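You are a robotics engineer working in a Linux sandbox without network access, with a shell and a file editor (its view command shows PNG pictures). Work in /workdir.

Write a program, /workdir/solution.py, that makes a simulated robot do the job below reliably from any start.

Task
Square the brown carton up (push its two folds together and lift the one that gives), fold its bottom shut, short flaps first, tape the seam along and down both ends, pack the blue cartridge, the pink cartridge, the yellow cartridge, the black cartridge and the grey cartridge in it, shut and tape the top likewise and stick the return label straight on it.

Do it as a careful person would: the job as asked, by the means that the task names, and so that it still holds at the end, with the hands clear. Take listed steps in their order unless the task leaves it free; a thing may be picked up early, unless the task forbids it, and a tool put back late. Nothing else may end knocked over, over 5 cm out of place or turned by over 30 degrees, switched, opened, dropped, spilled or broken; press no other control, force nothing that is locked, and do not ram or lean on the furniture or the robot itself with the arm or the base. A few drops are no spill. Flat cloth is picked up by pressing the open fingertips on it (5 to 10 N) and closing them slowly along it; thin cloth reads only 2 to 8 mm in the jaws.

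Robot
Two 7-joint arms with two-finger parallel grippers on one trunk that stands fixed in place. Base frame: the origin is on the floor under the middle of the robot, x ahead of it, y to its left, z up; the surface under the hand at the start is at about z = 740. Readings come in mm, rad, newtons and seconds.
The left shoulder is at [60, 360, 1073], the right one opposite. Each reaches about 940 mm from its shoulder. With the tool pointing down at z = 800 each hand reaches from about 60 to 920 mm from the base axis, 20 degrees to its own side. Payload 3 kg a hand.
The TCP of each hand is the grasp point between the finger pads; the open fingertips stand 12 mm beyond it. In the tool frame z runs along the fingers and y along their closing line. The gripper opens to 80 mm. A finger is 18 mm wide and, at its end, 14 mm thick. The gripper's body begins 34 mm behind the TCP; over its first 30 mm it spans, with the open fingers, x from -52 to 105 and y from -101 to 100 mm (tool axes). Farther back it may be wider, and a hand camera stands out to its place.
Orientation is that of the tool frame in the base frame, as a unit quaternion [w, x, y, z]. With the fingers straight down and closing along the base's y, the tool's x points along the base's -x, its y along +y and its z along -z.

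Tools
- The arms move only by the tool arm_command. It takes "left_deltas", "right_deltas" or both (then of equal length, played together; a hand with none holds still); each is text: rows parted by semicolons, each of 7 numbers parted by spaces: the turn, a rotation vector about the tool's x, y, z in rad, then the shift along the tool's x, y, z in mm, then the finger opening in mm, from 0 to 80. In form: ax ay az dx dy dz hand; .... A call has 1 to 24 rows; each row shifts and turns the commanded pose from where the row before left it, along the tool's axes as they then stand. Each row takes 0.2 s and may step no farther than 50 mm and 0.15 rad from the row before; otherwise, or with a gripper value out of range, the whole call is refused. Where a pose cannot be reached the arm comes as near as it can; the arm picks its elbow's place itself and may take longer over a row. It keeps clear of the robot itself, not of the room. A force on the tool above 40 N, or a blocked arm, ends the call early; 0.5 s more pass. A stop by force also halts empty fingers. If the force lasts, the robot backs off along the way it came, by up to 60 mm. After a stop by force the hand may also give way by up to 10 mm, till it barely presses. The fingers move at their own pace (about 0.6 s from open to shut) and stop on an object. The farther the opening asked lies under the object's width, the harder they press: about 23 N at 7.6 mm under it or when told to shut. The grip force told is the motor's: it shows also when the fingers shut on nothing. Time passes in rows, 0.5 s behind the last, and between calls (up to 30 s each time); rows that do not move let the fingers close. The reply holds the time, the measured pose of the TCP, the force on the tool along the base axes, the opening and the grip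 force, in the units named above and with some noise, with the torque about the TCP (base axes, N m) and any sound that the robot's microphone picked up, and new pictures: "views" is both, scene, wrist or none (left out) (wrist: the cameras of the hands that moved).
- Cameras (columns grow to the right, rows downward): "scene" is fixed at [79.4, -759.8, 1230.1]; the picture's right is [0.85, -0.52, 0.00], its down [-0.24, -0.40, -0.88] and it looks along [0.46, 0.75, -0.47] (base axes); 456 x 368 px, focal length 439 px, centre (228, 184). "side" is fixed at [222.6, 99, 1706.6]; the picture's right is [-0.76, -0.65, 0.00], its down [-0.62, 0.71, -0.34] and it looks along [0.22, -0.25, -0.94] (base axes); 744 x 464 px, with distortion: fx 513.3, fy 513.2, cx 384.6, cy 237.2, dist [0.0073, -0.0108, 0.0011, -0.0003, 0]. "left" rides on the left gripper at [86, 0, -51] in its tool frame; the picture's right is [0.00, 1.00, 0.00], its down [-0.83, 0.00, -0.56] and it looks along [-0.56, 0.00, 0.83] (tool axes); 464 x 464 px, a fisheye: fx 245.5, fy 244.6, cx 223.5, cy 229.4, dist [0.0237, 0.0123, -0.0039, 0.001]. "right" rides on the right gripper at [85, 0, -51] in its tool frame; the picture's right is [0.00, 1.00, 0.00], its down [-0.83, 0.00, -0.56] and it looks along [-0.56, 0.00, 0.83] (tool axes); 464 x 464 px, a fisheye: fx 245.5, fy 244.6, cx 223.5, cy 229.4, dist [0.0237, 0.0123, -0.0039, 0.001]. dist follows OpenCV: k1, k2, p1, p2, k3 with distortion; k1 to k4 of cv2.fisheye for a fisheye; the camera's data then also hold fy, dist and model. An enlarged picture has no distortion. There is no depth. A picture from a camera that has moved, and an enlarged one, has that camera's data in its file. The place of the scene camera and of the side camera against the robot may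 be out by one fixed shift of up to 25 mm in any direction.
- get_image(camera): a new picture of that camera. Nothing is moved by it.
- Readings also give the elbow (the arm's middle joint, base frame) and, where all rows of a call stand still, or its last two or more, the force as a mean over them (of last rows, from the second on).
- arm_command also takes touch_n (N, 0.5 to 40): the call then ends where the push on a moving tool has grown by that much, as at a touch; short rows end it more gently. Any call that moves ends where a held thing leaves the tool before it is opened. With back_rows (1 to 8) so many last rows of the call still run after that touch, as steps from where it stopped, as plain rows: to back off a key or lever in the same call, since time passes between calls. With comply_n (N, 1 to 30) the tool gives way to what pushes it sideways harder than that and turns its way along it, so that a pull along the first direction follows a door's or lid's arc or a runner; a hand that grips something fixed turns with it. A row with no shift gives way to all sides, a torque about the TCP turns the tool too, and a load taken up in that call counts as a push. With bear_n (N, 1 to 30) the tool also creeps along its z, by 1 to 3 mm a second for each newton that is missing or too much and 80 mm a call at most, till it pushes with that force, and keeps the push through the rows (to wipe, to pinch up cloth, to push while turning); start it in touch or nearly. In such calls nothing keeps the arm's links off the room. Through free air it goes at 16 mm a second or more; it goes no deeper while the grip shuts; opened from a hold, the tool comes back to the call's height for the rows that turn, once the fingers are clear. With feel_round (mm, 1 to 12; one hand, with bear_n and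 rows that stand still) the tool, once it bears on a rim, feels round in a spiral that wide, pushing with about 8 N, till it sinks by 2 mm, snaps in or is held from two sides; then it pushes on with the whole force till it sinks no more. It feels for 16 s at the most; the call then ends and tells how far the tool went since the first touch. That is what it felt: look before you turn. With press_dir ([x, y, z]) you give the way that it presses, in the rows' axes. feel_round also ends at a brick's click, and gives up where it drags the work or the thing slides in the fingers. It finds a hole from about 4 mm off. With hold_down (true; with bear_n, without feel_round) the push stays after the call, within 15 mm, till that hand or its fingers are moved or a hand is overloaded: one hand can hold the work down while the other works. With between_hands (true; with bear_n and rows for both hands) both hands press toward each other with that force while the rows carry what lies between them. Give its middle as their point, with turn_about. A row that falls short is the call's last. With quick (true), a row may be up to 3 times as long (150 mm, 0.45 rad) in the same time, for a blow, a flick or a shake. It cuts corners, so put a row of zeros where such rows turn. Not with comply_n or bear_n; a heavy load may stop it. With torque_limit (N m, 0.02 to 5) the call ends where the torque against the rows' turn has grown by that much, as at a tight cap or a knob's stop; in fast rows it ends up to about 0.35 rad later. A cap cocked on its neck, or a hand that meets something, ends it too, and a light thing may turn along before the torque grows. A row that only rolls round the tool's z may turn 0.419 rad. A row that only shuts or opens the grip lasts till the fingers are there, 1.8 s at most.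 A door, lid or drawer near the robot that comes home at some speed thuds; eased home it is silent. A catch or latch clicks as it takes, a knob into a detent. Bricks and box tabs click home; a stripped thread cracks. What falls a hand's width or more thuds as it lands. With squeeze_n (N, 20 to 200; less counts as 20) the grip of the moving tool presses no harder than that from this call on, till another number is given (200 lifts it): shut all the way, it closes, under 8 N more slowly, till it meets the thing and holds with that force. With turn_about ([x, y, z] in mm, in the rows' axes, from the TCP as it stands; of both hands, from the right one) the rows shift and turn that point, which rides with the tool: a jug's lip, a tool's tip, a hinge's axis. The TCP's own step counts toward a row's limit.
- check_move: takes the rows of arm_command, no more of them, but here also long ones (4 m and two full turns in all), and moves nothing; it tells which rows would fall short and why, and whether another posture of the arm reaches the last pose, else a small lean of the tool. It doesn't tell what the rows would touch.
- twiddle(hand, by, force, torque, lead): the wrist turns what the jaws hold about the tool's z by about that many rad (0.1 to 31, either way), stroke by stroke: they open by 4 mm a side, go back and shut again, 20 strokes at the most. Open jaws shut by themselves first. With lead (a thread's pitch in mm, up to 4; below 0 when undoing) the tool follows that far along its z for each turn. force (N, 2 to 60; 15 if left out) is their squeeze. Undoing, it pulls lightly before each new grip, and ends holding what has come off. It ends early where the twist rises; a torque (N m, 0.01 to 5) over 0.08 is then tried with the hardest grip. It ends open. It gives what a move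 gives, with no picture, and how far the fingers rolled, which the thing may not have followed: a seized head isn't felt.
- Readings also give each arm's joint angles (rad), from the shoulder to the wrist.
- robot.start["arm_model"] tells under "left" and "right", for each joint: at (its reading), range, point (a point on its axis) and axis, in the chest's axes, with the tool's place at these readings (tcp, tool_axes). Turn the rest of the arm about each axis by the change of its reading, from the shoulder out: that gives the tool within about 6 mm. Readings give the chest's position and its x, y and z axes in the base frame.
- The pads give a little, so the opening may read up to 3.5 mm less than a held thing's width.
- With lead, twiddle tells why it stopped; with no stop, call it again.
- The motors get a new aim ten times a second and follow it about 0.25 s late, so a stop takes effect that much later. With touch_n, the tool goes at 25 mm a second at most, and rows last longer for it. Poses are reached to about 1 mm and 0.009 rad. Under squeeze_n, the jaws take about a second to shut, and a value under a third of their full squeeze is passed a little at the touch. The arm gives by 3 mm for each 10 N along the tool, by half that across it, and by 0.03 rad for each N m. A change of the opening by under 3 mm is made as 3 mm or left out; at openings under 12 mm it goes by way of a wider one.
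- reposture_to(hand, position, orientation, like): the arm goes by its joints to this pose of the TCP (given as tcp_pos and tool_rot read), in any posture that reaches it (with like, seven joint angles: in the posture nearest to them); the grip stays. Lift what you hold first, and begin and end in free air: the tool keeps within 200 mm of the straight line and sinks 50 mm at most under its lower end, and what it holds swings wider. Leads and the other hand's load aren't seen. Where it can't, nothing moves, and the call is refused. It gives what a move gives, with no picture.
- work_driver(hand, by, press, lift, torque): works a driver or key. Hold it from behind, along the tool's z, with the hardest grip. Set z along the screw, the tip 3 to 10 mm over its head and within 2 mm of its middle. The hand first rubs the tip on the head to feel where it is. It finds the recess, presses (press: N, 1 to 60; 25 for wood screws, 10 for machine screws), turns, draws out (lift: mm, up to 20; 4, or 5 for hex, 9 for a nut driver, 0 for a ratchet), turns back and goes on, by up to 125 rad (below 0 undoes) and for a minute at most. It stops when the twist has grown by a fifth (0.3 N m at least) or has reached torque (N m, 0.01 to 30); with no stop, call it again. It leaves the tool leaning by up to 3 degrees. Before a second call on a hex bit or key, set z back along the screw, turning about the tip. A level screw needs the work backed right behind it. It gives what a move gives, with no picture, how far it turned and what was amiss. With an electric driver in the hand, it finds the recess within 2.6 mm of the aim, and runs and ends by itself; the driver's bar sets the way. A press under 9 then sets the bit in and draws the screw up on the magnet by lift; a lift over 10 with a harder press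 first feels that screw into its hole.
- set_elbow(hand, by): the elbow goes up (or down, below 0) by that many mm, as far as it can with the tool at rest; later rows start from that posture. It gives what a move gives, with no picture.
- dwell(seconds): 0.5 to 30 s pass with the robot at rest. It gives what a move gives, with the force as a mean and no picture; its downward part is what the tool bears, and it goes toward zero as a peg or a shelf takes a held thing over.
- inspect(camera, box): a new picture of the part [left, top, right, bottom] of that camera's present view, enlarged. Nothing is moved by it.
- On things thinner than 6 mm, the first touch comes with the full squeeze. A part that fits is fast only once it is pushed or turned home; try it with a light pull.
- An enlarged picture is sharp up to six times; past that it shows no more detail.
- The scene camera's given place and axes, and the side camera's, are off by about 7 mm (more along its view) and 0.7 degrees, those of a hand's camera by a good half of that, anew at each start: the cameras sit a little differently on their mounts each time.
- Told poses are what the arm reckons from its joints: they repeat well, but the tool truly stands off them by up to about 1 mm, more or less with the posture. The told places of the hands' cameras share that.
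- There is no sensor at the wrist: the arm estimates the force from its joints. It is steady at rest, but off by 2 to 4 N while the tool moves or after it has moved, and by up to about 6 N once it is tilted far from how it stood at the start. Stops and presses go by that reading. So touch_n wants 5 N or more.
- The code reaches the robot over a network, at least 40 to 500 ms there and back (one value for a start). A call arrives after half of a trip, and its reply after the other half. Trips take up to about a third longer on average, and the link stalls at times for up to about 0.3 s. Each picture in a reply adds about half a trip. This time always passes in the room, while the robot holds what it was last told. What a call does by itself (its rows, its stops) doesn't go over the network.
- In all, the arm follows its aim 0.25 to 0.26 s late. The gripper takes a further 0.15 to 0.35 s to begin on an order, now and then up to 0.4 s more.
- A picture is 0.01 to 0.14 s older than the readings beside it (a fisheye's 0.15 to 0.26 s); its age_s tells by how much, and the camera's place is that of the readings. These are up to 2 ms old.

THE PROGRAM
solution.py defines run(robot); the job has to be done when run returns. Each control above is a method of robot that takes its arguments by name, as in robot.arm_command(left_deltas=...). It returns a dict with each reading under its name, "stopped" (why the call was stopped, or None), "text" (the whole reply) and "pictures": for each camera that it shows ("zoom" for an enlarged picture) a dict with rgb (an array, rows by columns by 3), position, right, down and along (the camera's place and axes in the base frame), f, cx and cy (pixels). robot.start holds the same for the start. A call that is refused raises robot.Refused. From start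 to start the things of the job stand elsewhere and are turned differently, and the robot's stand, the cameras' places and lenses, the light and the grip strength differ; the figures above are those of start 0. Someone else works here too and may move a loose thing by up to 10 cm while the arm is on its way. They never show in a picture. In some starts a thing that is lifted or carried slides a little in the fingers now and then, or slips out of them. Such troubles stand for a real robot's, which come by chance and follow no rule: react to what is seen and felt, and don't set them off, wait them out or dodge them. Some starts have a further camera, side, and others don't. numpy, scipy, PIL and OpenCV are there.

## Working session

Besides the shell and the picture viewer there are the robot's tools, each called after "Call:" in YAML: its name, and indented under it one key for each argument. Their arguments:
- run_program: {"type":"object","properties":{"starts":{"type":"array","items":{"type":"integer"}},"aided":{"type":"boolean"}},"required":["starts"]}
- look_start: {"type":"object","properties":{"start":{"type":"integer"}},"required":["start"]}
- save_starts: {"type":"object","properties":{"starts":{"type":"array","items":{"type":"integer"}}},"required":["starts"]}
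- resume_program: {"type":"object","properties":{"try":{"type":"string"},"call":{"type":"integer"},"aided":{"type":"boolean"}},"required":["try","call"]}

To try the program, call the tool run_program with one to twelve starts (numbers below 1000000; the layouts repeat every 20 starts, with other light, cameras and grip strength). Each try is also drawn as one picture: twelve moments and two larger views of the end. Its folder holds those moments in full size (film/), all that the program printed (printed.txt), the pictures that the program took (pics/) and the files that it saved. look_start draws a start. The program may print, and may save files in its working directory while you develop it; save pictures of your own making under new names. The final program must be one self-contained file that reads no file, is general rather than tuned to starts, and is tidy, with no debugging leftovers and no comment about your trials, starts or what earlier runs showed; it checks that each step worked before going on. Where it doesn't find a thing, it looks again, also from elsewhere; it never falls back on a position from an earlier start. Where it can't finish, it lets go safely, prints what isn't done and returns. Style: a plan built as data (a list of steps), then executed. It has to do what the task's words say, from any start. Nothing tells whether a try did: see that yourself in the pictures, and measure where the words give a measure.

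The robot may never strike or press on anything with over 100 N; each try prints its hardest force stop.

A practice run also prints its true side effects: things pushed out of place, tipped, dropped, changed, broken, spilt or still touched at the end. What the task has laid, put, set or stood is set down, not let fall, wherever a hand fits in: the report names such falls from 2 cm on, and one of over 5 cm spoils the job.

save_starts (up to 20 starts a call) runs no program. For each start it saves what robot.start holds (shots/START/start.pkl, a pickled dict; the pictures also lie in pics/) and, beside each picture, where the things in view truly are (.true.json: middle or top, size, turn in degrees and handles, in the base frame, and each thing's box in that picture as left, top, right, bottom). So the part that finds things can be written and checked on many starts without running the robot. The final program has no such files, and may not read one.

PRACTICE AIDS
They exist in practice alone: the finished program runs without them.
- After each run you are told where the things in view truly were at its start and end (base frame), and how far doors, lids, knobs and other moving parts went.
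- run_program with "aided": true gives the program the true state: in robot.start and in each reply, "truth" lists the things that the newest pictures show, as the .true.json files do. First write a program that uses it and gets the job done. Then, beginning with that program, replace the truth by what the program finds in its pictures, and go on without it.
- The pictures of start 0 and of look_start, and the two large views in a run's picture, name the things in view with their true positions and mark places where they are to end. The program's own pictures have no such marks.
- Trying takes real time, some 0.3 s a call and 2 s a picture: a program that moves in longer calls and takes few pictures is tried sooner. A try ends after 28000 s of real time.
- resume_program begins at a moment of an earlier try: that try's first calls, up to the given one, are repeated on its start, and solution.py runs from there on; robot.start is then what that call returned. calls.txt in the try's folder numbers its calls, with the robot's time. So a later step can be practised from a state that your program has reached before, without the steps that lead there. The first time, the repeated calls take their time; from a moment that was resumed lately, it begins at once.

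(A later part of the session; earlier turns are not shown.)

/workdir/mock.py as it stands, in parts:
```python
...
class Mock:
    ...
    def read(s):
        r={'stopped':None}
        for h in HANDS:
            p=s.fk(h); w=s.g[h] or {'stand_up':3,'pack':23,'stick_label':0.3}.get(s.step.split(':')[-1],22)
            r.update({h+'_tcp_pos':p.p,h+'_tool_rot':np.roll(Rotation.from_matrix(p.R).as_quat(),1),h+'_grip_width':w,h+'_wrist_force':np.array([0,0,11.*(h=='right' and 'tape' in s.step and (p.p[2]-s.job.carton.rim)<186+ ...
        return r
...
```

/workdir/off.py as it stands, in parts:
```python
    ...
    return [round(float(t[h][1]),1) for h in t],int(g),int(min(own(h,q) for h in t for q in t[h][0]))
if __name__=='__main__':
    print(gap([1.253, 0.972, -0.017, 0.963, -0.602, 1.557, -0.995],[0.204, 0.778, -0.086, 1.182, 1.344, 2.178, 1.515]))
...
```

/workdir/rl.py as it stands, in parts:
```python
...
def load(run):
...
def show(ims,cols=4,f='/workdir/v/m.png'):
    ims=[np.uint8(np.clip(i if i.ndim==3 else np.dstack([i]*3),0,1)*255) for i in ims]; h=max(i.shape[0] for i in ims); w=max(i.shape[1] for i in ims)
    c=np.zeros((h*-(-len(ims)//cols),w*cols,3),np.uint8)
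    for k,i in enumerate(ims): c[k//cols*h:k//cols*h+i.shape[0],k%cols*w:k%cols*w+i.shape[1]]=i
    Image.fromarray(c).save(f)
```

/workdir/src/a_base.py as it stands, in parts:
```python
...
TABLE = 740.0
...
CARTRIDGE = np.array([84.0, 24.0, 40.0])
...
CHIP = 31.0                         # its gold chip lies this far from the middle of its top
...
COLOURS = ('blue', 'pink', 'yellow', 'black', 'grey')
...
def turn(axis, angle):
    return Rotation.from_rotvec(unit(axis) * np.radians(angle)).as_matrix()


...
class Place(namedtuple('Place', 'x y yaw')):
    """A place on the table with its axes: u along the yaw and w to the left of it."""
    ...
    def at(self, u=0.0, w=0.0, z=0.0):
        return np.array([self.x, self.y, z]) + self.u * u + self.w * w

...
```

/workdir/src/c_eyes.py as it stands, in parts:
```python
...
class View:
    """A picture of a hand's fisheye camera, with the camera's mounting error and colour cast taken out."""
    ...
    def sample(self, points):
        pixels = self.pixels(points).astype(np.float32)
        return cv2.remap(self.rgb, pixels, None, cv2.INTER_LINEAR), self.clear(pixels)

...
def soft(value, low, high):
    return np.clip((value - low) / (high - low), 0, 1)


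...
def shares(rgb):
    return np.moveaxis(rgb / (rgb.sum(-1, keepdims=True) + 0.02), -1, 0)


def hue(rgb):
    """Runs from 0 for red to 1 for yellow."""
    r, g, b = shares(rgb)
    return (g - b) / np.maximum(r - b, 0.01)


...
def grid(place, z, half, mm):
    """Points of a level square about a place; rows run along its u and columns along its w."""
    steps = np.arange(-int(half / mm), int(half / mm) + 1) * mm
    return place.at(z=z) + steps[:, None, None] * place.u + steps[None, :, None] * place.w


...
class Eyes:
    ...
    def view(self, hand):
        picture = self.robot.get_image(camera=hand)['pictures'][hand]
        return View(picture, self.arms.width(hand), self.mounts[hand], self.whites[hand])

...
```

Call:
run_program:
  starts: [22,28,29,33,41,54]
  aided: true

```text
start 22: the program ran to its end; ended at 173 s after 101 calls; force stops 0; side effects: cartridge blue was dropped, not set down; cartridge yellow was dropped, not set down; cartridge grey was dropped, not set down; blue cartridge was let fall 13 cm into its place; yellow cartridge was let fall 5 cm into its place; grey cartridge was let fall 8 cm into its place; picture: runs/090_start22/film.png
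truly, at the start (base frame, mm): brown carton middle [537.0, -193.0, 742.0], turned -105.0 degrees; blue cartridge middle [393.0, 30.0, 764.0], turned -92.0 degrees; brown carton inside top [494.0, -182.0, 818.0], turned -105.0 degrees; pink cartridge middle [449.0, 26.0, 764.0], turned -97.0 degrees; yellow cartridge middle [505.0, 22.0, 764.0], turned -93.0 degrees; black cartridge middle [560.0, 18.0, 764.0], turned -91.0 degrees; grey cartridge middle [616.0, 14.0, 764.0], turned -96.0 degrees; return label middle [484.0, 176.0, 815.0], turned -82.0 degrees; label feeder middle [517.0, 181.0, 777.0], turned -82.0 degrees; brown carton back wall middle [498.0, -338.0, 751.0], turned to 178.0 degrees (shut 90.0, open 0.0); brown carton left wall middle [546.0, -160.0, 748.0], turned to 2.0 degrees (shut 90.0, open 0.0); brown carton front top flap middle [623.0, -217.0, 742.0], turned to 0.0 degrees (shut 90.0, open 0.0); brown carton back top flap middle [583.0, -361.0, 751.0], turned to 0.0 degrees (shut 90.0, open 0.0); brown carton left top flap middle [628.0, -182.0, 748.0], turned to 0.0 degrees (shut 90.0, open 0.0); brown carton front bottom flap middle [451.0, -170.0, 742.0], turned to 0.0 degrees (shut 90.0, open 0.0); brown carton left bottom flap middle [464.0, -137.0, 748.0], turned to 0.0 degrees (shut 90.0, open 0.0)
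truly, at the end (base frame, mm): brown carton middle [537.0, -193.0, 742.0], turned -105.0 degrees; blue cartridge middle [399.0, 32.0, 764.0], turned -116.0 degrees; brown carton inside top [494.0, -182.0, 818.0], turned -105.0 degrees; pink cartridge middle [449.0, 26.0, 764.0], turned -97.0 degrees; yellow cartridge middle [493.0, 26.0, 764.0], turned -112.0 degrees; black cartridge middle [561.0, 18.0, 764.0], turned -91.0 degrees; grey cartridge middle [607.0, 20.0, 764.0], turned -126.0 degrees; return label middle [484.0, 176.0, 815.0], turned -82.0 degrees; cartridge tray middle [505.0, 22.0, 747.0], turned -94.0 degrees; brown carton left wall middle [546.0, -160.0, 748.0], turned to 2.0 degrees (shut 90.0, open 0.0); brown carton left bottom flap middle [464.0, -137.0, 748.0], turned to 0.0 degrees (shut 90.0, open 0.0); label feeder middle [517.0, 181.0, 777.0], turned -82.0 degrees; brown carton left top flap middle [628.0, -182.0, 748.0], turned to 0.0 degrees (shut 90.0, open 0.0); brown carton front bottom flap middle [451.0, -170.0, 742.0], turned to 0.0 degrees (shut 90.0, open 0.0); brown carton front top flap middle [623.0, -217.0, 742.0], turned to 0.0 degrees (shut 90.0, open 0.0); carton leaflet middle [843.0, -199.0, 873.0], turned -105.0 degrees
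truly, parts that move: brown carton back wall turns from 90 (shut) to 0 (open) degrees: 178 at the start, 178 to 178 on the way, 178 at the end; brown carton left wall turns from 90 (shut) to 0 (open) degrees: 2 at the start, 2 to 2 on the way, 2 at the end; brown carton front top flap turns from 90 (shut) to 0 (open) degrees: 0 at the start, 0 to 0 on the way, 0 at the end; brown carton back top flap turns from 90 (shut) to 0 (open) degrees: 0 at the start, 0 to 0 on the way, 0 at the end; brown carton left top flap turns from 90 (shut) to 0 (open) degrees: 0 at the start, 0 to 0 on the way, 0 at the end; brown carton front bottom flap turns from 90 (shut) to 0 (open) degrees: 0 at the start, 0 to 0 on the way, 0 at the end; brown carton left bottom flap turns from 90 (shut) to 0 (open) degrees: 0 at the start, 0 to 0 on the way, 0 at the end; brown carton back bottom flap turns from 90 (shut) to 0 (open) degrees: 0 at the start, 0 to 0 on the way, 0 at the end
bl0 gr0 bl0 gr0 bl0 gr0

start 28: the program ran to its end; ended at 190 s after 117 calls; force stops 0; side effects: cartridge blue was dropped, not set down; cartridge black was dropped, not set down; cartridge grey was dropped, not set down; blue cartridge was let fall 9 cm into its place; black cartridge was let fall 7 cm into its place; grey cartridge was let fall 11 cm into its place; picture: runs/090_start28/film.png
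truly, at the start (base frame, mm): brown carton middle [465.0, -238.0, 742.0], turned -118.0 degrees; blue cartridge middle [440.0, -8.0, 764.0], turned -87.0 degrees; brown carton inside top [426.0, -217.0, 818.0], turned -118.0 degrees; pink cartridge middle [496.0, -7.0, 764.0], turned -92.0 degrees; yellow cartridge middle [552.0, -6.0, 764.0], turned -88.0 degrees; black cartridge middle [608.0, -4.0, 764.0], turned -86.0 degrees; grey cartridge middle [664.0, -3.0, 764.0], turned -91.0 degrees; return label middle [408.0, 146.0, 815.0], turned -94.0 degrees; label feeder middle [441.0, 144.0, 777.0], turned -94.0 degrees; brown carton back wall middle [395.0, -370.0, 751.0], turned to 178.0 degrees (shut 90.0, open 0.0); brown carton back top flap middle [473.0, -412.0, 751.0], turned to 0.0 degrees (shut 90.0, open 0.0); brown carton front top flap middle [544.0, -279.0, 742.0], turned to 0.0 degrees (shut 90.0, open 0.0); brown carton left wall middle [482.0, -207.0, 748.0], turned to 2.0 degrees (shut 90.0, open 0.0); brown carton left top flap middle [557.0, -247.0, 748.0], turned to 0.0 degrees (shut 90.0, open 0.0); brown carton back bottom flap middle [316.0, -328.0, 751.0], turned to 0.0 degrees (shut 90.0, open 0.0); brown carton front bottom flap middle [387.0, -196.0, 742.0], turned to 0.0 degrees (shut 90.0, open 0.0)
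truly, at the end (base frame, mm): brown carton middle [465.0, -238.0, 742.0], turned -118.0 degrees; blue cartridge middle [428.0, -39.0, 771.0], turned -113.0 degrees; brown carton inside top [426.0, -217.0, 818.0], turned -118.0 degrees; pink cartridge middle [499.0, -6.0, 764.0], turned -90.0 degrees; yellow cartridge middle [552.0, -5.0, 764.0], turned -89.0 degrees; black cartridge middle [586.0, -59.0, 766.0], turned -89.0 degrees; grey cartridge middle [638.0, -7.0, 756.0], turned -79.0 degrees; return label middle [408.0, 146.0, 815.0], turned -94.0 degrees; cartridge tray middle [552.0, -6.0, 747.0], turned -89.0 degrees; label feeder middle [441.0, 144.0, 777.0], turned -94.0 degrees; brown carton left top flap middle [557.0, -247.0, 748.0], turned to 0.0 degrees (shut 90.0, open 0.0); brown carton left wall middle [482.0, -207.0, 748.0], turned to 2.0 degrees (shut 90.0, open 0.0); brown carton left bottom flap middle [407.0, -167.0, 748.0], turned to 0.0 degrees (shut 90.0, open 0.0); brown carton front top flap middle [544.0, -279.0, 742.0], turned to 0.0 degrees (shut 90.0, open 0.0); brown carton front bottom flap middle [387.0, -196.0, 742.0], turned to 0.0 degrees (shut 90.0, open 0.0); green tape gun middle [437.0, -622.0, 769.0], turned 10.0 degrees
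truly, parts that move: brown carton back wall turns from 90 (shut) to 0 (open) degrees: 178 at the start, 178 to 178 on the way, 178 at the end; brown carton back top flap turns from 90 (shut) to 0 (open) degrees: 0 at the start, 0 to 0 on the way, 0 at the end; brown carton front top flap turns from 90 (shut) to 0 (open) degrees: 0 at the start, 0 to 0 on the way, 0 at the end; brown carton left wall turns from 90 (shut) to 0 (open) degrees: 2 at the start, 2 to 2 on the way, 2 at the end; brown carton left top flap turns from 90 (shut) to 0 (open) degrees: 0 at the start, 0 to 0 on the way, 0 at the end; brown carton back bottom flap turns from 90 (shut) to 0 (open) degrees: 0 at the start, 0 to 0 on the way, 0 at the end; brown carton front bottom flap turns from 90 (shut) to 0 (open) degrees: 0 at the start, 0 to 0 on the way, 0 at the end; brown carton right bottom flap turns from 90 (shut) to 0 (open) degrees: -0 at the start, -0 to -0 on the way, -0 at the end
bl0 gr7 bl0 gr7 bl0 gr90 bl90 gr90 bl90 gr90

start 29: the program ran to its end; ended at 210 s after 111 calls; force stops 0; side effects: cartridge blue was dropped, not set down; cartridge black was dropped, not set down; cartridge grey was dropped, not set down; blue cartridge was let fall 11 cm into its place; black cartridge was let fall 12 cm into its place; grey cartridge was let fall 10 cm into its place; picture: runs/090_start29/film.png
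truly, at the start (base frame, mm): brown carton middle [512.0, -173.0, 742.0], turned -76.0 degrees; blue cartridge middle [439.0, 30.0, 764.0], turned -87.0 degrees; brown carton inside top [468.0, -183.0, 818.0], turned -76.0 degrees; pink cartridge middle [495.0, 31.0, 764.0], turned -92.0 degrees; yellow cartridge middle [551.0, 32.0, 764.0], turned -88.0 degrees; black cartridge middle [607.0, 34.0, 764.0], turned -86.0 degrees; grey cartridge middle [663.0, 35.0, 764.0], turned -91.0 degrees; return label middle [482.0, 180.0, 815.0], turned -81.0 degrees; label feeder middle [515.0, 185.0, 777.0], turned -81.0 degrees; brown carton back wall middle [547.0, -318.0, 751.0], turned to 178.0 degrees (shut 90.0, open 0.0); brown carton back top flap middle [633.0, -297.0, 751.0], turned to 0.0 degrees (shut 90.0, open 0.0); cartridge tray middle [551.0, 32.0, 747.0], turned -89.0 degrees; brown carton right top flap middle [638.0, -332.0, 744.0], turned to -0.0 degrees (shut 90.0, open 0.0); brown carton right wall middle [555.0, -353.0, 744.0], turned to 2.0 degrees (shut 90.0, open 0.0); brown carton back bottom flap middle [461.0, -339.0, 751.0], turned to 0.0 degrees (shut 90.0, open 0.0); brown carton front top flap middle [598.0, -152.0, 742.0], turned to 0.0 degrees (shut 90.0, open 0.0)
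truly, at the end (base frame, mm): brown carton middle [512.0, -173.0, 742.0], turned -76.0 degrees; blue cartridge middle [441.0, 31.0, 764.0], turned -91.0 degrees; brown carton inside top [468.0, -183.0, 818.0], turned -76.0 degrees; pink cartridge middle [495.0, 31.0, 764.0], turned -92.0 degrees; yellow cartridge middle [551.0, 33.0, 764.0], turned -87.0 degrees; black cartridge middle [600.0, 34.0, 764.0], turned -99.0 degrees; grey cartridge middle [655.0, 65.0, 762.0], turned -126.0 degrees; return label middle [482.0, 180.0, 815.0], turned -81.0 degrees; cartridge tray middle [551.0, 32.0, 747.0], turned -89.0 degrees; brown carton left top flap middle [586.0, -119.0, 748.0], turned to 0.0 degrees (shut 90.0, open 0.0); label feeder middle [515.0, 185.0, 777.0], turned -81.0 degrees; brown carton front top flap middle [598.0, -152.0, 742.0], turned to 0.0 degrees (shut 90.0, open 0.0); brown carton left wall middle [503.0, -139.0, 748.0], turned to 2.0 degrees (shut 90.0, open 0.0); brown carton left bottom flap middle [421.0, -159.0, 748.0], turned to 0.0 degrees (shut 90.0, open 0.0); brown carton front bottom flap middle [425.0, -194.0, 742.0], turned to 0.0 degrees (shut 90.0, open 0.0); brown carton back top flap middle [633.0, -297.0, 751.0], turned to 0.0 degrees (shut 90.0, open 0.0)
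truly, parts that move: brown carton back wall turns from 90 (shut) to 0 (open) degrees: 178 at the start, 178 to 178 on the way, 178 at the end; brown carton back top flap turns from 90 (shut) to 0 (open) degrees: 0 at the start, 0 to 0 on the way, 0 at the end; brown carton right top flap turns from 90 (shut) to 0 (open) degrees: -0 at the start, -0 to -0 on the way, -0 at the end; brown carton right wall turns from 90 (shut) to 0 (open) degrees: 2 at the start, 2 to 2 on the way, 2 at the end; brown carton back bottom flap turns from 90 (shut) to 0 (open) degrees: 0 at the start, 0 to 0 on the way, 0 at the end; brown carton front top flap turns from 90 (shut) to 0 (open) degrees: 0 at the start, 0 to 0 on the way, 0 at the end; brown carton right bottom flap turns from 90 (shut) to 0 (open) degrees: -0 at the start, -0 to -0 on the way, -0 at the end; brown carton left top flap turns from 90 (shut) to 0 (open) degrees: 0 at the start, 0 to 0 on the way, 0 at the end
bl0 gr8 bl0 gr8 bl0 gr85 bl0 gr85

start 33: the program ran to its end; ended at 158 s after 104 calls; force stops 0; side effects: cartridge blue was dropped, not set down; cartridge yellow was dropped, not set down; cartridge grey was dropped, not set down; blue cartridge was let fall 6 cm into its place; yellow cartridge was let fall 8 cm into its place; grey cartridge was let fall 7 cm into its place; picture: runs/090_start33/film.png
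truly, at the start (base frame, mm): brown carton middle [446.0, -76.0, 742.0], turned -75.0 degrees; blue cartridge middle [353.0, 142.0, 764.0], turned -93.0 degrees; brown carton inside top [403.0, -88.0, 818.0], turned -75.0 degrees; pink cartridge middle [409.0, 138.0, 764.0], turned -98.0 degrees; yellow cartridge middle [465.0, 133.0, 764.0], turned -94.0 degrees; black cartridge middle [521.0, 129.0, 764.0], turned -92.0 degrees; grey cartridge middle [576.0, 124.0, 764.0], turned -97.0 degrees; return label middle [417.0, 283.0, 815.0], turned -84.0 degrees; carton leaflet middle [811.0, -105.0, 873.0], turned -105.0 degrees; label feeder middle [450.0, 287.0, 777.0], turned -84.0 degrees; brown carton back top flap middle [571.0, -197.0, 751.0], turned to 0.0 degrees (shut 90.0, open 0.0); cartridge tray middle [465.0, 133.0, 747.0], turned -95.0 degrees; brown carton front top flap middle [531.0, -52.0, 742.0], turned to 0.0 degrees (shut 90.0, open 0.0); brown carton back wall middle [485.0, -220.0, 751.0], turned to 178.0 degrees (shut 90.0, open 0.0); brown carton left top flap middle [518.0, -19.0, 748.0], turned to 0.0 degrees (shut 90.0, open 0.0); brown carton left wall middle [436.0, -42.0, 748.0], turned to 2.0 degrees (shut 90.0, open 0.0)
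truly, at the end (base frame, mm): brown carton middle [446.0, -76.0, 742.0], turned -75.0 degrees; blue cartridge middle [371.0, 104.0, 763.0], turned -79.0 degrees; brown carton inside top [403.0, -88.0, 818.0], turned -75.0 degrees; pink cartridge middle [409.0, 138.0, 764.0], turned -97.0 degrees; yellow cartridge middle [475.0, 136.0, 764.0], turned -94.0 degrees; black cartridge middle [521.0, 129.0, 764.0], turned -91.0 degrees; grey cartridge middle [558.0, 133.0, 764.0], turned -78.0 degrees; return label middle [417.0, 283.0, 815.0], turned -84.0 degrees; cartridge tray middle [465.0, 133.0, 747.0], turned -95.0 degrees; brown carton left top flap middle [518.0, -19.0, 748.0], turned to 0.0 degrees (shut 90.0, open 0.0); brown carton front top flap middle [531.0, -52.0, 742.0], turned to 0.0 degrees (shut 90.0, open 0.0); label feeder middle [450.0, 287.0, 777.0], turned -84.0 degrees; brown carton left wall middle [436.0, -42.0, 748.0], turned to 2.0 degrees (shut 90.0, open 0.0); brown carton left bottom flap middle [354.0, -64.0, 748.0], turned to 0.0 degrees (shut 90.0, open 0.0); brown carton front bottom flap middle [360.0, -99.0, 742.0], turned to 0.0 degrees (shut 90.0, open 0.0); brown carton back top flap middle [571.0, -197.0, 751.0], turned to 0.0 degrees (shut 90.0, open 0.0)
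truly, parts that move: brown carton back top flap turns from 90 (shut) to 0 (open) degrees: 0 at the start, 0 to 0 on the way, 0 at the end; brown carton front top flap turns from 90 (shut) to 0 (open) degrees: 0 at the start, 0 to 0 on the way, 0 at the end; brown carton back wall turns from 90 (shut) to 0 (open) degrees: 178 at the start, 178 to 178 on the way, 178 at the end; brown carton left top flap turns from 90 (shut) to 0 (open) degrees: 0 at the start, 0 to 0 on the way, 0 at the end; brown carton left wall turns from 90 (shut) to 0 (open) degrees: 2 at the start, 2 to 2 on the way, 2 at the end; brown carton back bottom flap turns from 90 (shut) to 0 (open) degrees: 0 at the start, 0 to 0 on the way, 0 at the end; brown carton left bottom flap turns from 90 (shut) to 0 (open) degrees: 0 at the start, 0 to 0 on the way, 0 at the end; brown carton front bottom flap turns from 90 (shut) to 0 (open) degrees: 0 at the start, 0 to 0 on the way, 0 at the end
bl0 gr0 bl0 gr0 bl0 gr0

start 41: the program ran to its end; ended at 238 s after 141 calls; force stops 1, the hardest at 49 N; side effects: cartridge blue was dropped, not set down; cartridge yellow was dropped, not set down; cartridge black was dropped, not set down; cartridge grey was dropped, not set down; blue cartridge was let fall 7 cm into its place; yellow cartridge was let fall 10 cm into its place; picture: runs/090_start41/film.png
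truly, at the start (base frame, mm): brown carton middle [486.0, -236.0, 742.0], turned -95.0 degrees; blue cartridge middle [367.0, -19.0, 764.0], turned -90.0 degrees; brown carton inside top [442.0, -232.0, 818.0], turned -95.0 degrees; pink cartridge middle [422.0, -22.0, 764.0], turned -95.0 degrees; yellow cartridge middle [478.0, -24.0, 764.0], turned -91.0 degrees; black cartridge middle [535.0, -26.0, 764.0], turned -89.0 degrees; grey cartridge middle [590.0, -29.0, 764.0], turned -94.0 degrees; return label middle [462.0, 137.0, 815.0], turned -78.0 degrees; brown carton front top flap middle [575.0, -245.0, 742.0], turned to 0.0 degrees (shut 90.0, open 0.0); brown carton back top flap middle [561.0, -394.0, 751.0], turned to 0.0 degrees (shut 90.0, open 0.0); brown carton left top flap middle [574.0, -209.0, 748.0], turned to 0.0 degrees (shut 90.0, open 0.0); carton leaflet middle [809.0, -245.0, 873.0], turned -81.0 degrees; brown carton right top flap middle [554.0, -429.0, 744.0], turned to -0.0 degrees (shut 90.0, open 0.0); label feeder middle [495.0, 144.0, 777.0], turned -78.0 degrees; brown carton back wall middle [472.0, -386.0, 751.0], turned to 178.0 degrees (shut 90.0, open 0.0); brown carton left wall middle [490.0, -201.0, 748.0], turned to 2.0 degrees (shut 90.0, open 0.0)
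truly, at the end (base frame, mm): brown carton middle [486.0, -236.0, 742.0], turned -95.0 degrees; blue cartridge middle [352.0, 2.0, 769.0], turned -93.0 degrees; brown carton inside top [442.0, -232.0, 818.0], turned -95.0 degrees; pink cartridge middle [421.0, -22.0, 764.0], turned -94.0 degrees; yellow cartridge middle [452.0, 5.0, 770.0], turned -82.0 degrees; black cartridge middle [483.0, -24.0, 764.0], turned -97.0 degrees; grey cartridge middle [573.0, -31.0, 756.0], turned -60.0 degrees; return label middle [462.0, 137.0, 815.0], turned -78.0 degrees; label feeder middle [495.0, 144.0, 777.0], turned -78.0 degrees; cartridge tray middle [478.0, -24.0, 747.0], turned -92.0 degrees; brown carton left top flap middle [574.0, -209.0, 748.0], turned to 0.0 degrees (shut 90.0, open 0.0); brown carton left wall middle [490.0, -201.0, 748.0], turned to 2.0 degrees (shut 90.0, open 0.0); brown carton front top flap middle [575.0, -245.0, 742.0], turned to 0.0 degrees (shut 90.0, open 0.0); brown carton left bottom flap middle [405.0, -194.0, 748.0], turned to 0.0 degrees (shut 90.0, open 0.0); green tape gun middle [444.0, -669.0, 769.0], turned 14.0 degrees; brown carton front bottom flap middle [398.0, -228.0, 742.0], turned to 0.0 degrees (shut 90.0, open 0.0)
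truly, parts that move: brown carton front top flap turns from 90 (shut) to 0 (open) degrees: 0 at the start, 0 to 0 on the way, 0 at the end; brown carton back top flap turns from 90 (shut) to 0 (open) degrees: 0 at the start, 0 to 0 on the way, 0 at the end; brown carton left top flap turns from 90 (shut) to 0 (open) degrees: 0 at the start, 0 to 0 on the way, 0 at the end; brown carton right top flap turns from 90 (shut) to 0 (open) degrees: -0 at the start, -0 to -0 on the way, -0 at the end; brown carton back wall turns from 90 (shut) to 0 (open) degrees: 178 at the start, 178 to 178 on the way, 178 at the end; brown carton left wall turns from 90 (shut) to 0 (open) degrees: 2 at the start, 2 to 2 on the way, 2 at the end; brown carton right wall turns from 90 (shut) to 0 (open) degrees: 2 at the start, 2 to 2 on the way, 2 at the end; brown carton back bottom flap turns from 90 (shut) to 0 (open) degrees: 0 at the start, 0 to 0 on the way, 0 at the end
bl0 gr90 bl10 gr90 bl10 gr90 bl10 gr90 bl10 gr90 bl10 gr90 bl0 gr90

start 54: the program ran to its end; ended at 143 s after 102 calls; force stops 0; side effects: cartridge blue was dropped, not set down; cartridge yellow was dropped, not set down; blue cartridge was let fall 6 cm into its place; yellow cartridge was let fall 7 cm into its place; picture: runs/090_start54/film.png
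truly, at the start (base frame, mm): brown carton middle [538.0, -163.0, 742.0], turned -88.0 degrees; blue cartridge middle [462.0, 34.0, 764.0], turned -87.0 degrees; brown carton inside top [493.0, -164.0, 818.0], turned -88.0 degrees; pink cartridge middle [518.0, 35.0, 764.0], turned -92.0 degrees; yellow cartridge middle [574.0, 36.0, 764.0], turned -88.0 degrees; black cartridge middle [630.0, 36.0, 764.0], turned -86.0 degrees; grey cartridge middle [686.0, 37.0, 764.0], turned -91.0 degrees; return label middle [570.0, 178.0, 815.0], turned -71.0 degrees; label feeder middle [601.0, 189.0, 777.0], turned -71.0 degrees; brown carton back bottom flap middle [455.0, -316.0, 751.0], turned to 0.0 degrees (shut 90.0, open 0.0); brown carton back wall middle [544.0, -312.0, 751.0], turned to 178.0 degrees (shut 90.0, open 0.0); cartridge tray middle [574.0, 36.0, 747.0], turned -89.0 degrees; brown carton right bottom flap middle [460.0, -351.0, 744.0], turned to -0.0 degrees (shut 90.0, open 0.0); brown carton right wall middle [545.0, -348.0, 744.0], turned to 2.0 degrees (shut 90.0, open 0.0); brown carton front bottom flap middle [449.0, -166.0, 742.0], turned to 0.0 degrees (shut 90.0, open 0.0); brown carton left bottom flap middle [451.0, -131.0, 748.0], turned to 0.0 degrees (shut 90.0, open 0.0)
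truly, at the end (base frame, mm): brown carton middle [538.0, -163.0, 742.0], turned -88.0 degrees; blue cartridge middle [465.0, 41.0, 764.0], turned -106.0 degrees; brown carton inside top [493.0, -164.0, 818.0], turned -88.0 degrees; pink cartridge middle [518.0, 35.0, 764.0], turned -92.0 degrees; yellow cartridge middle [599.0, 36.0, 764.0], turned -88.0 degrees; black cartridge middle [634.0, 36.0, 764.0], turned -83.0 degrees; grey cartridge middle [676.0, 41.0, 764.0], turned -105.0 degrees; return label middle [570.0, 178.0, 815.0], turned -71.0 degrees; cartridge tray middle [574.0, 36.0, 747.0], turned -89.0 degrees; brown carton left top flap middle [621.0, -124.0, 748.0], turned to 0.0 degrees (shut 90.0, open 0.0); label feeder middle [601.0, 189.0, 777.0], turned -71.0 degrees; brown carton left wall middle [536.0, -127.0, 748.0], turned to 2.0 degrees (shut 90.0, open 0.0); brown carton front top flap middle [626.0, -159.0, 742.0], turned to 0.0 degrees (shut 90.0, open 0.0); brown carton left bottom flap middle [451.0, -131.0, 748.0], turned to 0.0 degrees (shut 90.0, open 0.0); brown carton front bottom flap middle [449.0, -166.0, 742.0], turned to 0.0 degrees (shut 90.0, open 0.0); brown carton back top flap middle [633.0, -309.0, 751.0], turned to 0.0 degrees (shut 90.0, open 0.0)
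truly, parts that move: brown carton back bottom flap turns from 90 (shut) to 0 (open) degrees: 0 at the start, 0 to 0 on the way, 0 at the end; brown carton back wall turns from 90 (shut) to 0 (open) degrees: 178 at the start, 178 to 178 on the way, 178 at the end; brown carton right bottom flap turns from 90 (shut) to 0 (open) degrees: -0 at the start, -0 to -0 on the way, -0 at the end; brown carton right wall turns from 90 (shut) to 0 (open) degrees: 2 at the start, 2 to 2 on the way, 2 at the end; brown carton front bottom flap turns from 90 (shut) to 0 (open) degrees: 0 at the start, 0 to 0 on the way, 0 at the end; brown carton left bottom flap turns from 90 (shut) to 0 (open) degrees: 0 at the start, 0 to 0 on the way, 0 at the end; brown carton back top flap turns from 90 (shut) to 0 (open) degrees: 0 at the start, 0 to 0 on the way, 0 at the end; brown carton left wall turns from 90 (shut) to 0 (open) degrees: 2 at the start, 2 to 2 on the way, 2 at the end
bl0 gr0 bl0 gr0 bl0 gr0
```

```bash
cd /workdir; cat > cd1.py <<'E'
exec(open('/workdir/rl.py').read())
def sets():
    out=[]
    for f in sorted(glob.glob('/workdir/runs/09*/drops.pkl')):
        data,M,W=pickle.load(open(f,'rb'))
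        for pics,spot,th in data: out.append((f.split('/')[-2],[View(p,80,M,W) for p in pics],Place(spot[0],spot[1],0),th))
    return out
E
python3 - <<'E'
exec(open('cd1.py').read())
S=sets(); print(len(S),[(i,s[0][-2:]) for i,s in enumerate(S)][::3])
ims=[]
for i in (9,14,19,27,31):
    n,V,spot,th=S[i]
    ims+=[v.sample(grid(spot,TABLE+30,125,1))[0]*0.9 for v in V]
show([ims[3*i+k] for k in range(3) for i in range(5)],5)
E
```

```text
31 [(0, '22'), (3, '22'), (6, '28'), (9, '28'), (12, '29'), (15, '33'), (18, '33'), (21, '41'), (24, '41'), (27, '54'), (30, '54')]Traceback (most recent call last):
  File "<stdin>", line 5, in <module>
IndexError: list index out of range
```

View /workdir/v/m.png

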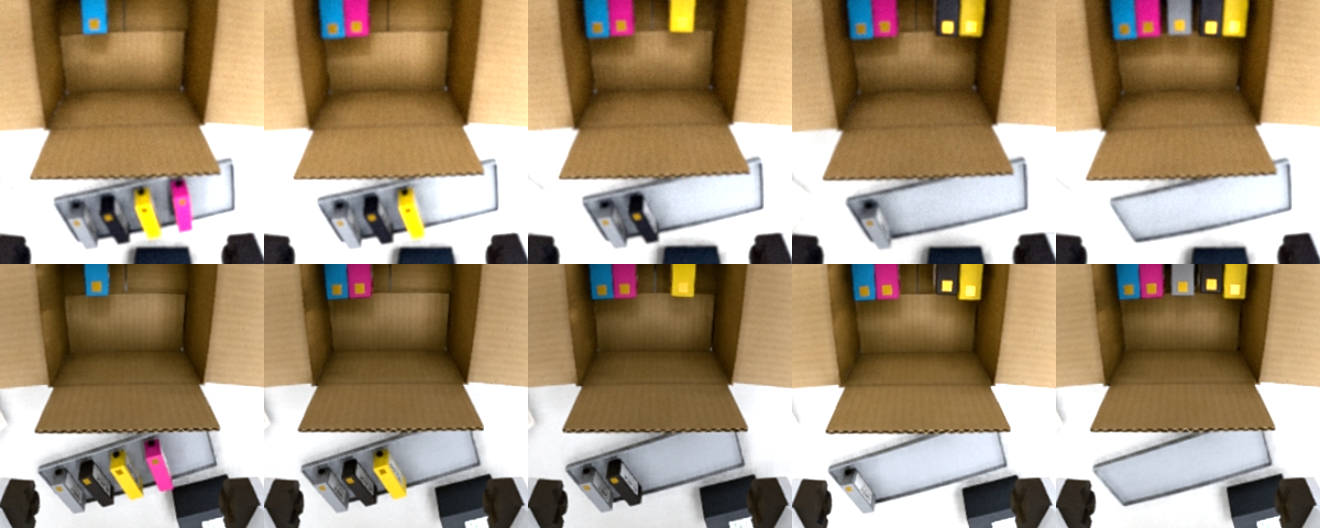

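```bash
cd /workdir; python3 - <<'E'
exec(open('cd1.py').read())
S=sets()
ims=[]
for i in (9,13,22,25,30):
    n,V,spot,th=S[i]
    ims+=[v.sample(grid(Place(*th['black cartridge']['centre'][:2],0),TABLE+30,120,1))[0]*0.9 for v in V]
show([ims[3*i+k] for k in range(3) for i in range(5)],5)
E
```

```text
(no output)
```

View /workdir/v/m.png

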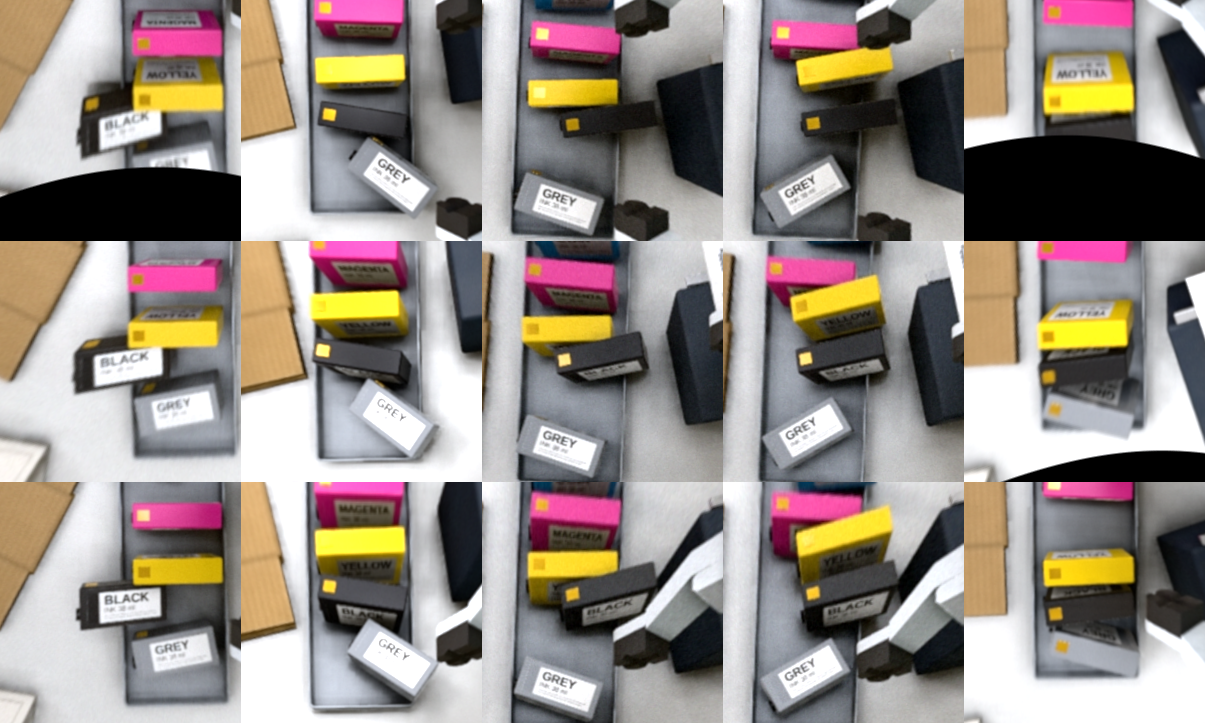

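```bash
cd /workdir; cat > cd2.py <<'E'
exec(open('/workdir/cd1.py').read())
STICKER = np.array([60.0, 24.0, 32.0])

def tint(colour):
    def match(rgb):
        r, g, b = shares(rgb)
        neutral, light = soft(np.ptp(rgb, axis=-1) / (rgb.sum(-1) + 0.15), 0.12, 0.07), rgb.mean(-1)
        return {'blue': soft(b - r, 0.15, 0.3), 'pink': soft(r - g, 0.1, 0.25) * soft(b - g, 0.0, 0.05),
                'yellow': soft(g - b, 0.15, 0.25) * soft(hue(rgb), 0.62, 0.72),
                'black': neutral * soft(light, 0.45, 0.25), 'grey': neutral * soft(light, 0.15, 0.35) * soft(light, 0.95, 0.8)}[colour]
    return match

def wireframe():
    rows = []
    for a, b, c in itertools.permutations(np.eye(3)):
        for s, t, share in itertools.product((-1, 1), (-1, 1), (-0.36, -0.12, 0.12, 0.36)):
            spot = a * share + (b * s + c * t) / 2
            if b.argmax() < c.argmax():
                rows.append((spot * CARTRIDGE, a * CARTRIDGE, b * s, c * t))
            if b[1]:
                rows.append((spot * STICKER, a * STICKER / 2, b * s, b * s))
    return np.float32(rows).transpose(1, 0, 2)
WIRE = wireframe()
def paint():
    rows = []
    for a, b, c in itertools.permutations(np.eye(3)):
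        for s, t, share in itertools.product((-1, 1), (-1, 1), (-0.25, 0.25)):
            rows.append(((a * share + (b * s + c * t) / 2) * CARTRIDGE - 3 * c * t, b * s * (a + b) @ np.diag(CARTRIDGE) / (b @ CARTRIDGE) * b * (a @ CARTRIDGE) ))
    return np.float32(rows).transpose(1, 0, 2)
PAINT = paint()

class Sketch(Chart):
    def __init__(self, view, colour, place):
        super().__init__(view, colour, place, TABLE + 30, 260, 1)
        rgb = view.sample(grid(place._replace(yaw=0), TABLE + 30, 260, 1))[0]
        light = cv2.GaussianBlur(np.log(rgb + 0.15), None, 0.8)
        slope = np.gradient(light, axis=0) + 1j * np.gradient(light, axis=1)
        doubled = (slope ** 2).mean(-1)
        size = np.sqrt(np.abs(doubled)) + 1e-6
        self.edges = doubled / size / (size + C) * self.clear
        self.layers = {}
    def layer(self, blur):
        if blur not in self.layers:
            self.layers[blur] = cv2.GaussianBlur(np.float32(np.dstack([self.edges.real, self.edges.imag, self.mask, self.clear])), None, blur)
        return self.layers[blur]
    def cast(self, points):
        rays = points - np.float32(self.p)
        return np.float32(self.p - self.corner)[:2] + rays[..., :2] * (np.float32(self.corner[2] - self.p[2]) / rays[..., 2:])
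    def read(self, spots, blur):
        return cv2.remap(self.layer(blur), spots[..., ::-1].copy(), None, cv2.INTER_LINEAR)
    def rate(self, p, R, blur):
        turned = R.transpose(0, 2, 1)
        eye = ((np.float32(self.p) - p)[:, None] @ R)
        points = p[:, None] + WIRE[0] @ turned
        facing = np.maximum(*[((eye - WIRE[0]) * normal).sum(-1) for normal in WIRE[2:]]) > 10
        spots = self.cast(points)
        along = (self.cast(points + 0.01 * WIRE[1] @ turned) - spots).view(np.complex64)[..., 0]
        seen = self.read(spots, blur)
        weight = facing * np.abs(along)
        edge = -(seen[..., 0] + 1j * seen[..., 1]) * np.conj(along) ** 2 / (np.abs(along) ** 2 + 1e-9)
        out = [(edge.real * weight).sum(1), (weight * seen[..., 3]).sum(1)]
        seen = self.read(self.cast(p[:, None] + PAINT[0] @ turned), blur)
        weight = np.maximum(((eye - PAINT[0]) * PAINT[1]).sum(-1), 0) / 6000
        return np.array(out + [(seen[..., 2] * weight).sum(1), (weight * seen[..., 3]).sum(1)])

C = 0.03
def rating(sketches, p, R, blur, parts=False):
    p, R = np.float32(p), np.float32(R)
    a, b, c, d = np.concatenate([sum(s.rate(p[i:i + 4000], R[i:i + 4000], blur) for s in sketches) for i in range(0, len(p), 4000)], 1)
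    edge, colour = a / (b + 5), c / (d + 2)
    if parts: return edge, colour
    low = p[:, 2] - np.abs(R[:, 2]) @ CARTRIDGE / 2
    return edge * (0.3 + colour) - 0.02 * np.maximum(0, TABLE - 2 - low)

def polish(sketches, p, R, rng, stages):
    for blur, keep, tries, rounds in stages:
        score = rating(sketches, p, R, blur)
        order = np.argsort(-score)[:keep]; p, R, score = p[order], R[order], score[order]
        for _ in range(rounds):
            size = blur * rng.random((tries, len(p), 1)) * 2
            q = p + rng.normal(size=(tries, len(p), 3)) * size * 0.6
            S = Rotation.from_rotvec((rng.normal(size=(tries, len(p), 3)) * size * 0.025).reshape(-1, 3)).as_matrix().reshape(tries, -1, 3, 3) @ R
            q[0], S[0] = p, R
            score = rating(sketches, q.reshape(-1, 3), S.reshape(-1, 3, 3), blur).reshape(tries, -1)
            best = score.argmax(0), np.arange(len(p))
            p, R, score = q[best], S[best], score[best]
    return p, R, score

def locate(views, colour, spot, reach=90):
    rng = np.random.default_rng(0)
    sketches = [Sketch(view, tint(colour), spot) for view in views]
    starts = []
    for R in (np.eye(3), turn(X, 90), turn(Y, 90)):
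        points = grid(spot, TABLE + 5 + np.abs(R[2]) @ CARTRIDGE / 2, reach, 6).reshape(-1, 3)
        Rs = np.array([turn(Z, yaw) @ R for yaw in range(0, 180, 12)])
        score = rating(sketches, np.repeat(points, len(Rs), 0), np.tile(Rs, (len(points), 1, 1)), 3.5).reshape(len(points), -1)
        best = score.max(1); n = int(np.sqrt(len(best))); image = np.float32(best.reshape(n, n))
        peaks = np.flatnonzero(image == cv2.dilate(image, np.ones((3, 3))))
        starts += [(points[i], Rs[score[i].argmax()]) for i in sorted(peaks, key=lambda i: -best[i])[:14]]
    p, R, score = polish(sketches, *map(np.array, zip(*starts)), rng, ((3.5, 42, 24, 6), (2, 20, 30, 8), (1, 8, 40, 10), (0.6, 5, 60, 8)))
    o = np.argsort(-score)
    return p[o], R[o], score[o], sketches

def one(i):
    import time
    n, V, spot, th = S[i]; out = []
    for c in COLOURS:
        t = th[c + ' cartridge']; T = np.array(t['centre'])
        if np.hypot(*(T[:2] - spot.at()[:2])) > 70: continue
        t0 = time.time(); p, R, sc, sk = locate(V, c, spot); e, k = rating(sk, p[:1], R[:1], 0.6, True)
        other = max([s for q, s in zip(p, sc) if np.linalg.norm(q - p[0]) > 8] + [0])
        out.append((i, c, t['tilt'], p[0], R[0], sc[0], other, e[0], k[0], T, time.time() - t0))
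    return out
if __name__ == '__main__':
    import multiprocessing as mp
    S = sets()
    with mp.Pool(2) as P: res = sum(P.map(one, range(len(S)), 1), [])
    pickle.dump(res, open('/workdir/v/cd.pkl', 'wb'))
    for c in COLOURS:
        r = [x for x in res if x[1] == c]; err = np.array([np.linalg.norm(x[3] - x[9]) for x in r])
        print(c, len(r), 'err', np.percentile(err, [50, 90, 100]), 'score', np.percentile([x[5] for x in r], [0, 10, 50]), 'other', max(x[6] for x in r).__round__(2), 'edge', np.percentile([x[7] for x in r], [0, 50]), 'col', np.percentile([x[8] for x in r], [0, 50]), 't %.1f' % r[0][10])
        for x in r:
            tilt = np.degrees(np.arccos(abs(x[4][2, 2])))
            if np.linalg.norm(x[3] - x[9]) > 4.5 or abs(tilt - min(x[2], 180 - x[2])) > 5: print('   ', x[0], x[2], round(tilt), x[3] - x[9], np.array(x[5:9]))
E
time python3 cd2.py
```

```text
blue 6 err [2.95 3.42 3.63] score [0.71 0.72 0.76] other 0.49 edge [0.62 0.64] col [0.83 0.85] t 2.4
pink 10 err [2.77 3.59 3.83] score [0.65 0.7  0.75] other 0.52 edge [0.58 0.64] col [0.8  0.87] t 2.4
yellow 15 err [3.34 3.84 5.04] score [0.65 0.73 0.82] other 0.51 edge [0.58 0.7 ] col [0.79 0.86] t 2.3
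    27 0 0 [-0.43  3.74 -3.36] [0.82 0.34 0.7  0.88]
black 21 err [3.71 5.43 7.29] score [0.46 0.49 0.6 ] other 0.5 edge [0.49 0.56] col [0.58 0.75] t 2.3
    6 0 3 [ 1.02  3.56 -3.98] [0.55 0.35 0.58 0.64]
    8 90 82 [ 2.84  6.   -2.19] [0.46 0.24 0.53 0.58]
    11 0 11 [3.41 0.62 0.05] [0.63 0.43 0.58 0.8 ]
    16 0 1 [-1.75  4.06 -1.73] [0.49 0.37 0.49 0.7 ]
    17 0 1 [ 0.92  1.49 -5.11] [0.53 0.42 0.49 0.79]
    26 0 6 [ 0.92  1.39 -1.56] [0.6  0.39 0.57 0.76]
    27 0 4 [ 0.63  3.94 -2.7 ] [0.53 0.37 0.56 0.64]
    28 0 8 [ 2.54  3.38 -0.53] [0.49 0.37 0.51 0.66]
    29 0 18 [ 5.72  4.17 -1.72] [0.54 0.34 0.51 0.75]
grey 20 err [ 3.73  5.25 65.09] score [0.53 0.57 0.66] other 0.51 edge [0.5  0.56] col [0.63 0.89] t 2.3
    0 0 2 [ 2.33  2.63 -3.14] [0.69 0.46 0.58 0.88]
    1 0 8 [ 4.52 -0.24 -2.28] [0.68 0.41 0.56 0.91]
    6 7 10 [ 2.18  4.01 -1.57] [0.62 0.45 0.5  0.95]
    10 0 9 [3.5  0.91 1.19] [0.66 0.47 0.55 0.89]
    13 85 2 [-57.96 -29.62   0.55] [0.53 0.5  0.58 0.63]
    16 0 15 [2.72 3.6  0.23] [0.57 0.42 0.57 0.71]
    20 90 84 [-1.61  2.19 -0.71] [0.71 0.44 0.61 0.88]
    27 0 10 [ 4.93  4.46 -1.74] [0.6  0.47 0.53 0.83]
real	1m30.894s
user	2m56.660s
sys	0m2.704s
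```

```bash
cd /workdir; python3 - <<'E'
exec(open('cd2.py').read().split("if __name__")[0])
S=sets(); res=pickle.load(open('v/cd.pkl','rb')); ims=[]
for i,c in ((29,'black'),(16,'grey'),(27,'yellow'),(8,'black'),(13,'grey')):
    x=[r for r in res if r[0]==i and r[1]==c][0]; p,R=x[3],x[4]
    for v in S[i][1]:
        sk=Sketch(v,tint(c),S[i][2]); im=v.sample(grid(S[i][2]._replace(yaw=0),TABLE+30,260,1/3))[0]*0.9
        eye=(sk.p-p)@R; vis=np.maximum(*[((eye-WIRE[0])*n).sum(-1) for n in WIRE[2:]])>10
        q=sk.cast(np.float32(p+WIRE[0]@R.T))[vis]*3
        for a,b in q: cv2.circle(im,(int(round(b)),int(round(a))),1,(1,0,0),-1)
        m=np.int32(sk.cast(np.float32(p))*3); ims.append(im[m[0]-105:m[0]+105,m[1]-150:m[1]+150])
show([ims[3*i+k] for k in range(3) for i in range(4)],4)
E
```

```text
(no output)
```

View /workdir/v/m.png

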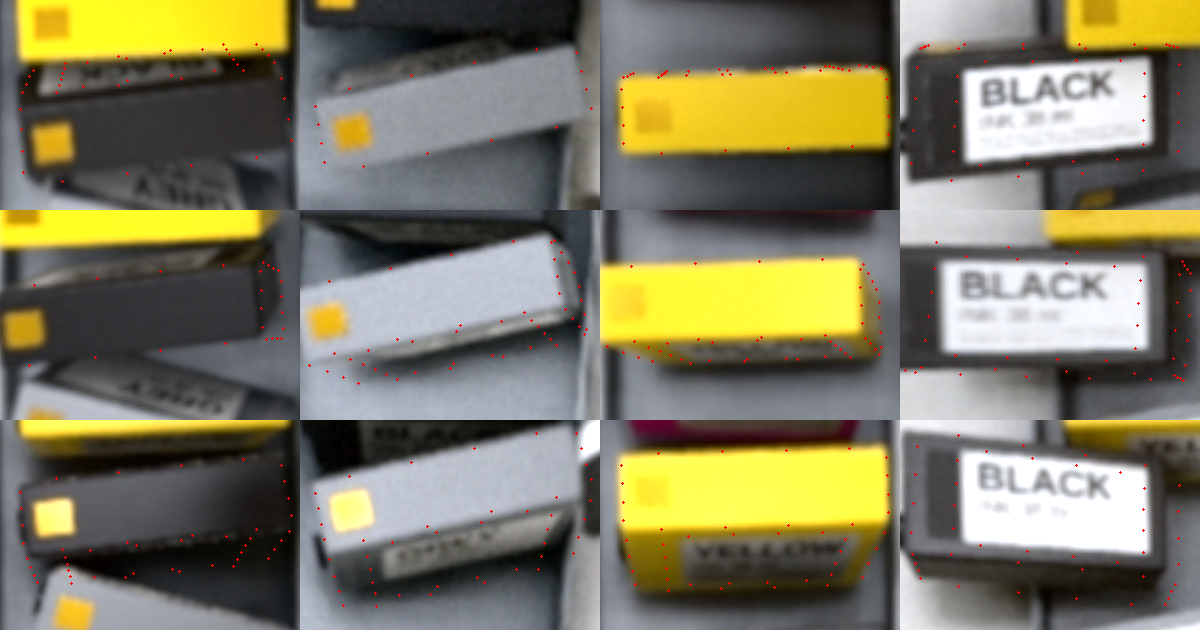

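```bash
cd /workdir; python3 - <<'E'
s=open('cd2.py').read()
s=s.replace("STICKER = np.array([60.0, 24.0, 32.0])","STICKER = np.array([61.0, 24.0, 31.0])\nFLIPS = np.array([np.eye(3)] * 9 + [turn(axis, 180) for axis in (X, Y, Z)])")
s=s.replace("rows.append((spot * STICKER, a * STICKER / 2, b * s, b * s))","""rows.append((spot * STICKER + 6.5 * X, a * STICKER * 0.6, b * s, b * s))
            if b[2] and s > 0 and abs(share) < 0.2:
                rows.append((spot * (12, 12, CARTRIDGE[2]) - CHIP * X, a * 40, Z, Z))""")
s=s.replace(".reshape(tries, -1, 3, 3) @ R\n",".reshape(tries, -1, 3, 3) @ R @ rng.choice(FLIPS, (tries, len(p)))\n")
s=s.replace("    return edge * (0.3 + colour) - 0.02 * np.maximum(0, TABLE - 2 - low)","""    tilt = np.degrees(np.arccos(np.minimum(1, np.abs(R[:, 2]).max(1))))
    return edge * (0.3 + colour) * (1 - 0.08 * soft(tilt, 0, 8) - 0.02 * np.maximum(0, np.abs(low - TABLE - 3) - 2) ** 0.5)""")
open('cd2.py','w').write(s)
E
time python3 cd2.py
```

```text
blue 6 err [3.23 3.74 3.98] score [0.69 0.73 0.78] other 0.58 edge [0.66 0.68] col [0.83 0.85] t 2.8
    24 8 0 [-0.64 -0.08 -3.93] [0.77 0.54 0.67 0.84]
pink 10 err [2.88 3.63 3.73] score [0.68 0.72 0.76] other 0.61 edge [0.61 0.66] col [0.8  0.87] t 2.8
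yellow 15 err [3.04 3.68 4.34] score [0.65 0.72 0.83] other 0.5 edge [0.6  0.71] col [0.79 0.87] t 2.7
black 21 err [3.04 4.12 4.64] score [0.48 0.55 0.64] other 0.5 edge [0.52 0.61] col [0.54 0.74] t 2.7
    21 10 5 [-0.99  1.49 -2.68] [0.67 0.3  0.65 0.79]
    23 10 3 [-0.48  0.39 -4.15] [0.69 0.46 0.61 0.86]
    27 0 1 [ 0.23  3.88 -2.54] [0.56 0.39 0.61 0.63]
grey 20 err [ 2.77  4.62 64.61] score [0.55 0.57 0.69] other 0.53 edge [0.52 0.6 ] col [0.62 0.88] t 2.7
    6 7 10 [ 1.95  4.05 -0.99] [0.6  0.47 0.52 0.95]
    12 8 3 [ 1.13 -0.33 -2.01] [0.57 0.5  0.55 0.77]
    13 85 1 [-57.53 -29.39   0.81] [0.59 0.5  0.65 0.62]
    16 0 15 [3.03 3.24 0.6 ] [0.55 0.52 0.6  0.71]
    27 0 1 [ 0.88  4.18 -2.23] [0.62 0.5  0.57 0.8 ]
real	1m35.676s
user	3m6.765s
sys	0m2.758s
```

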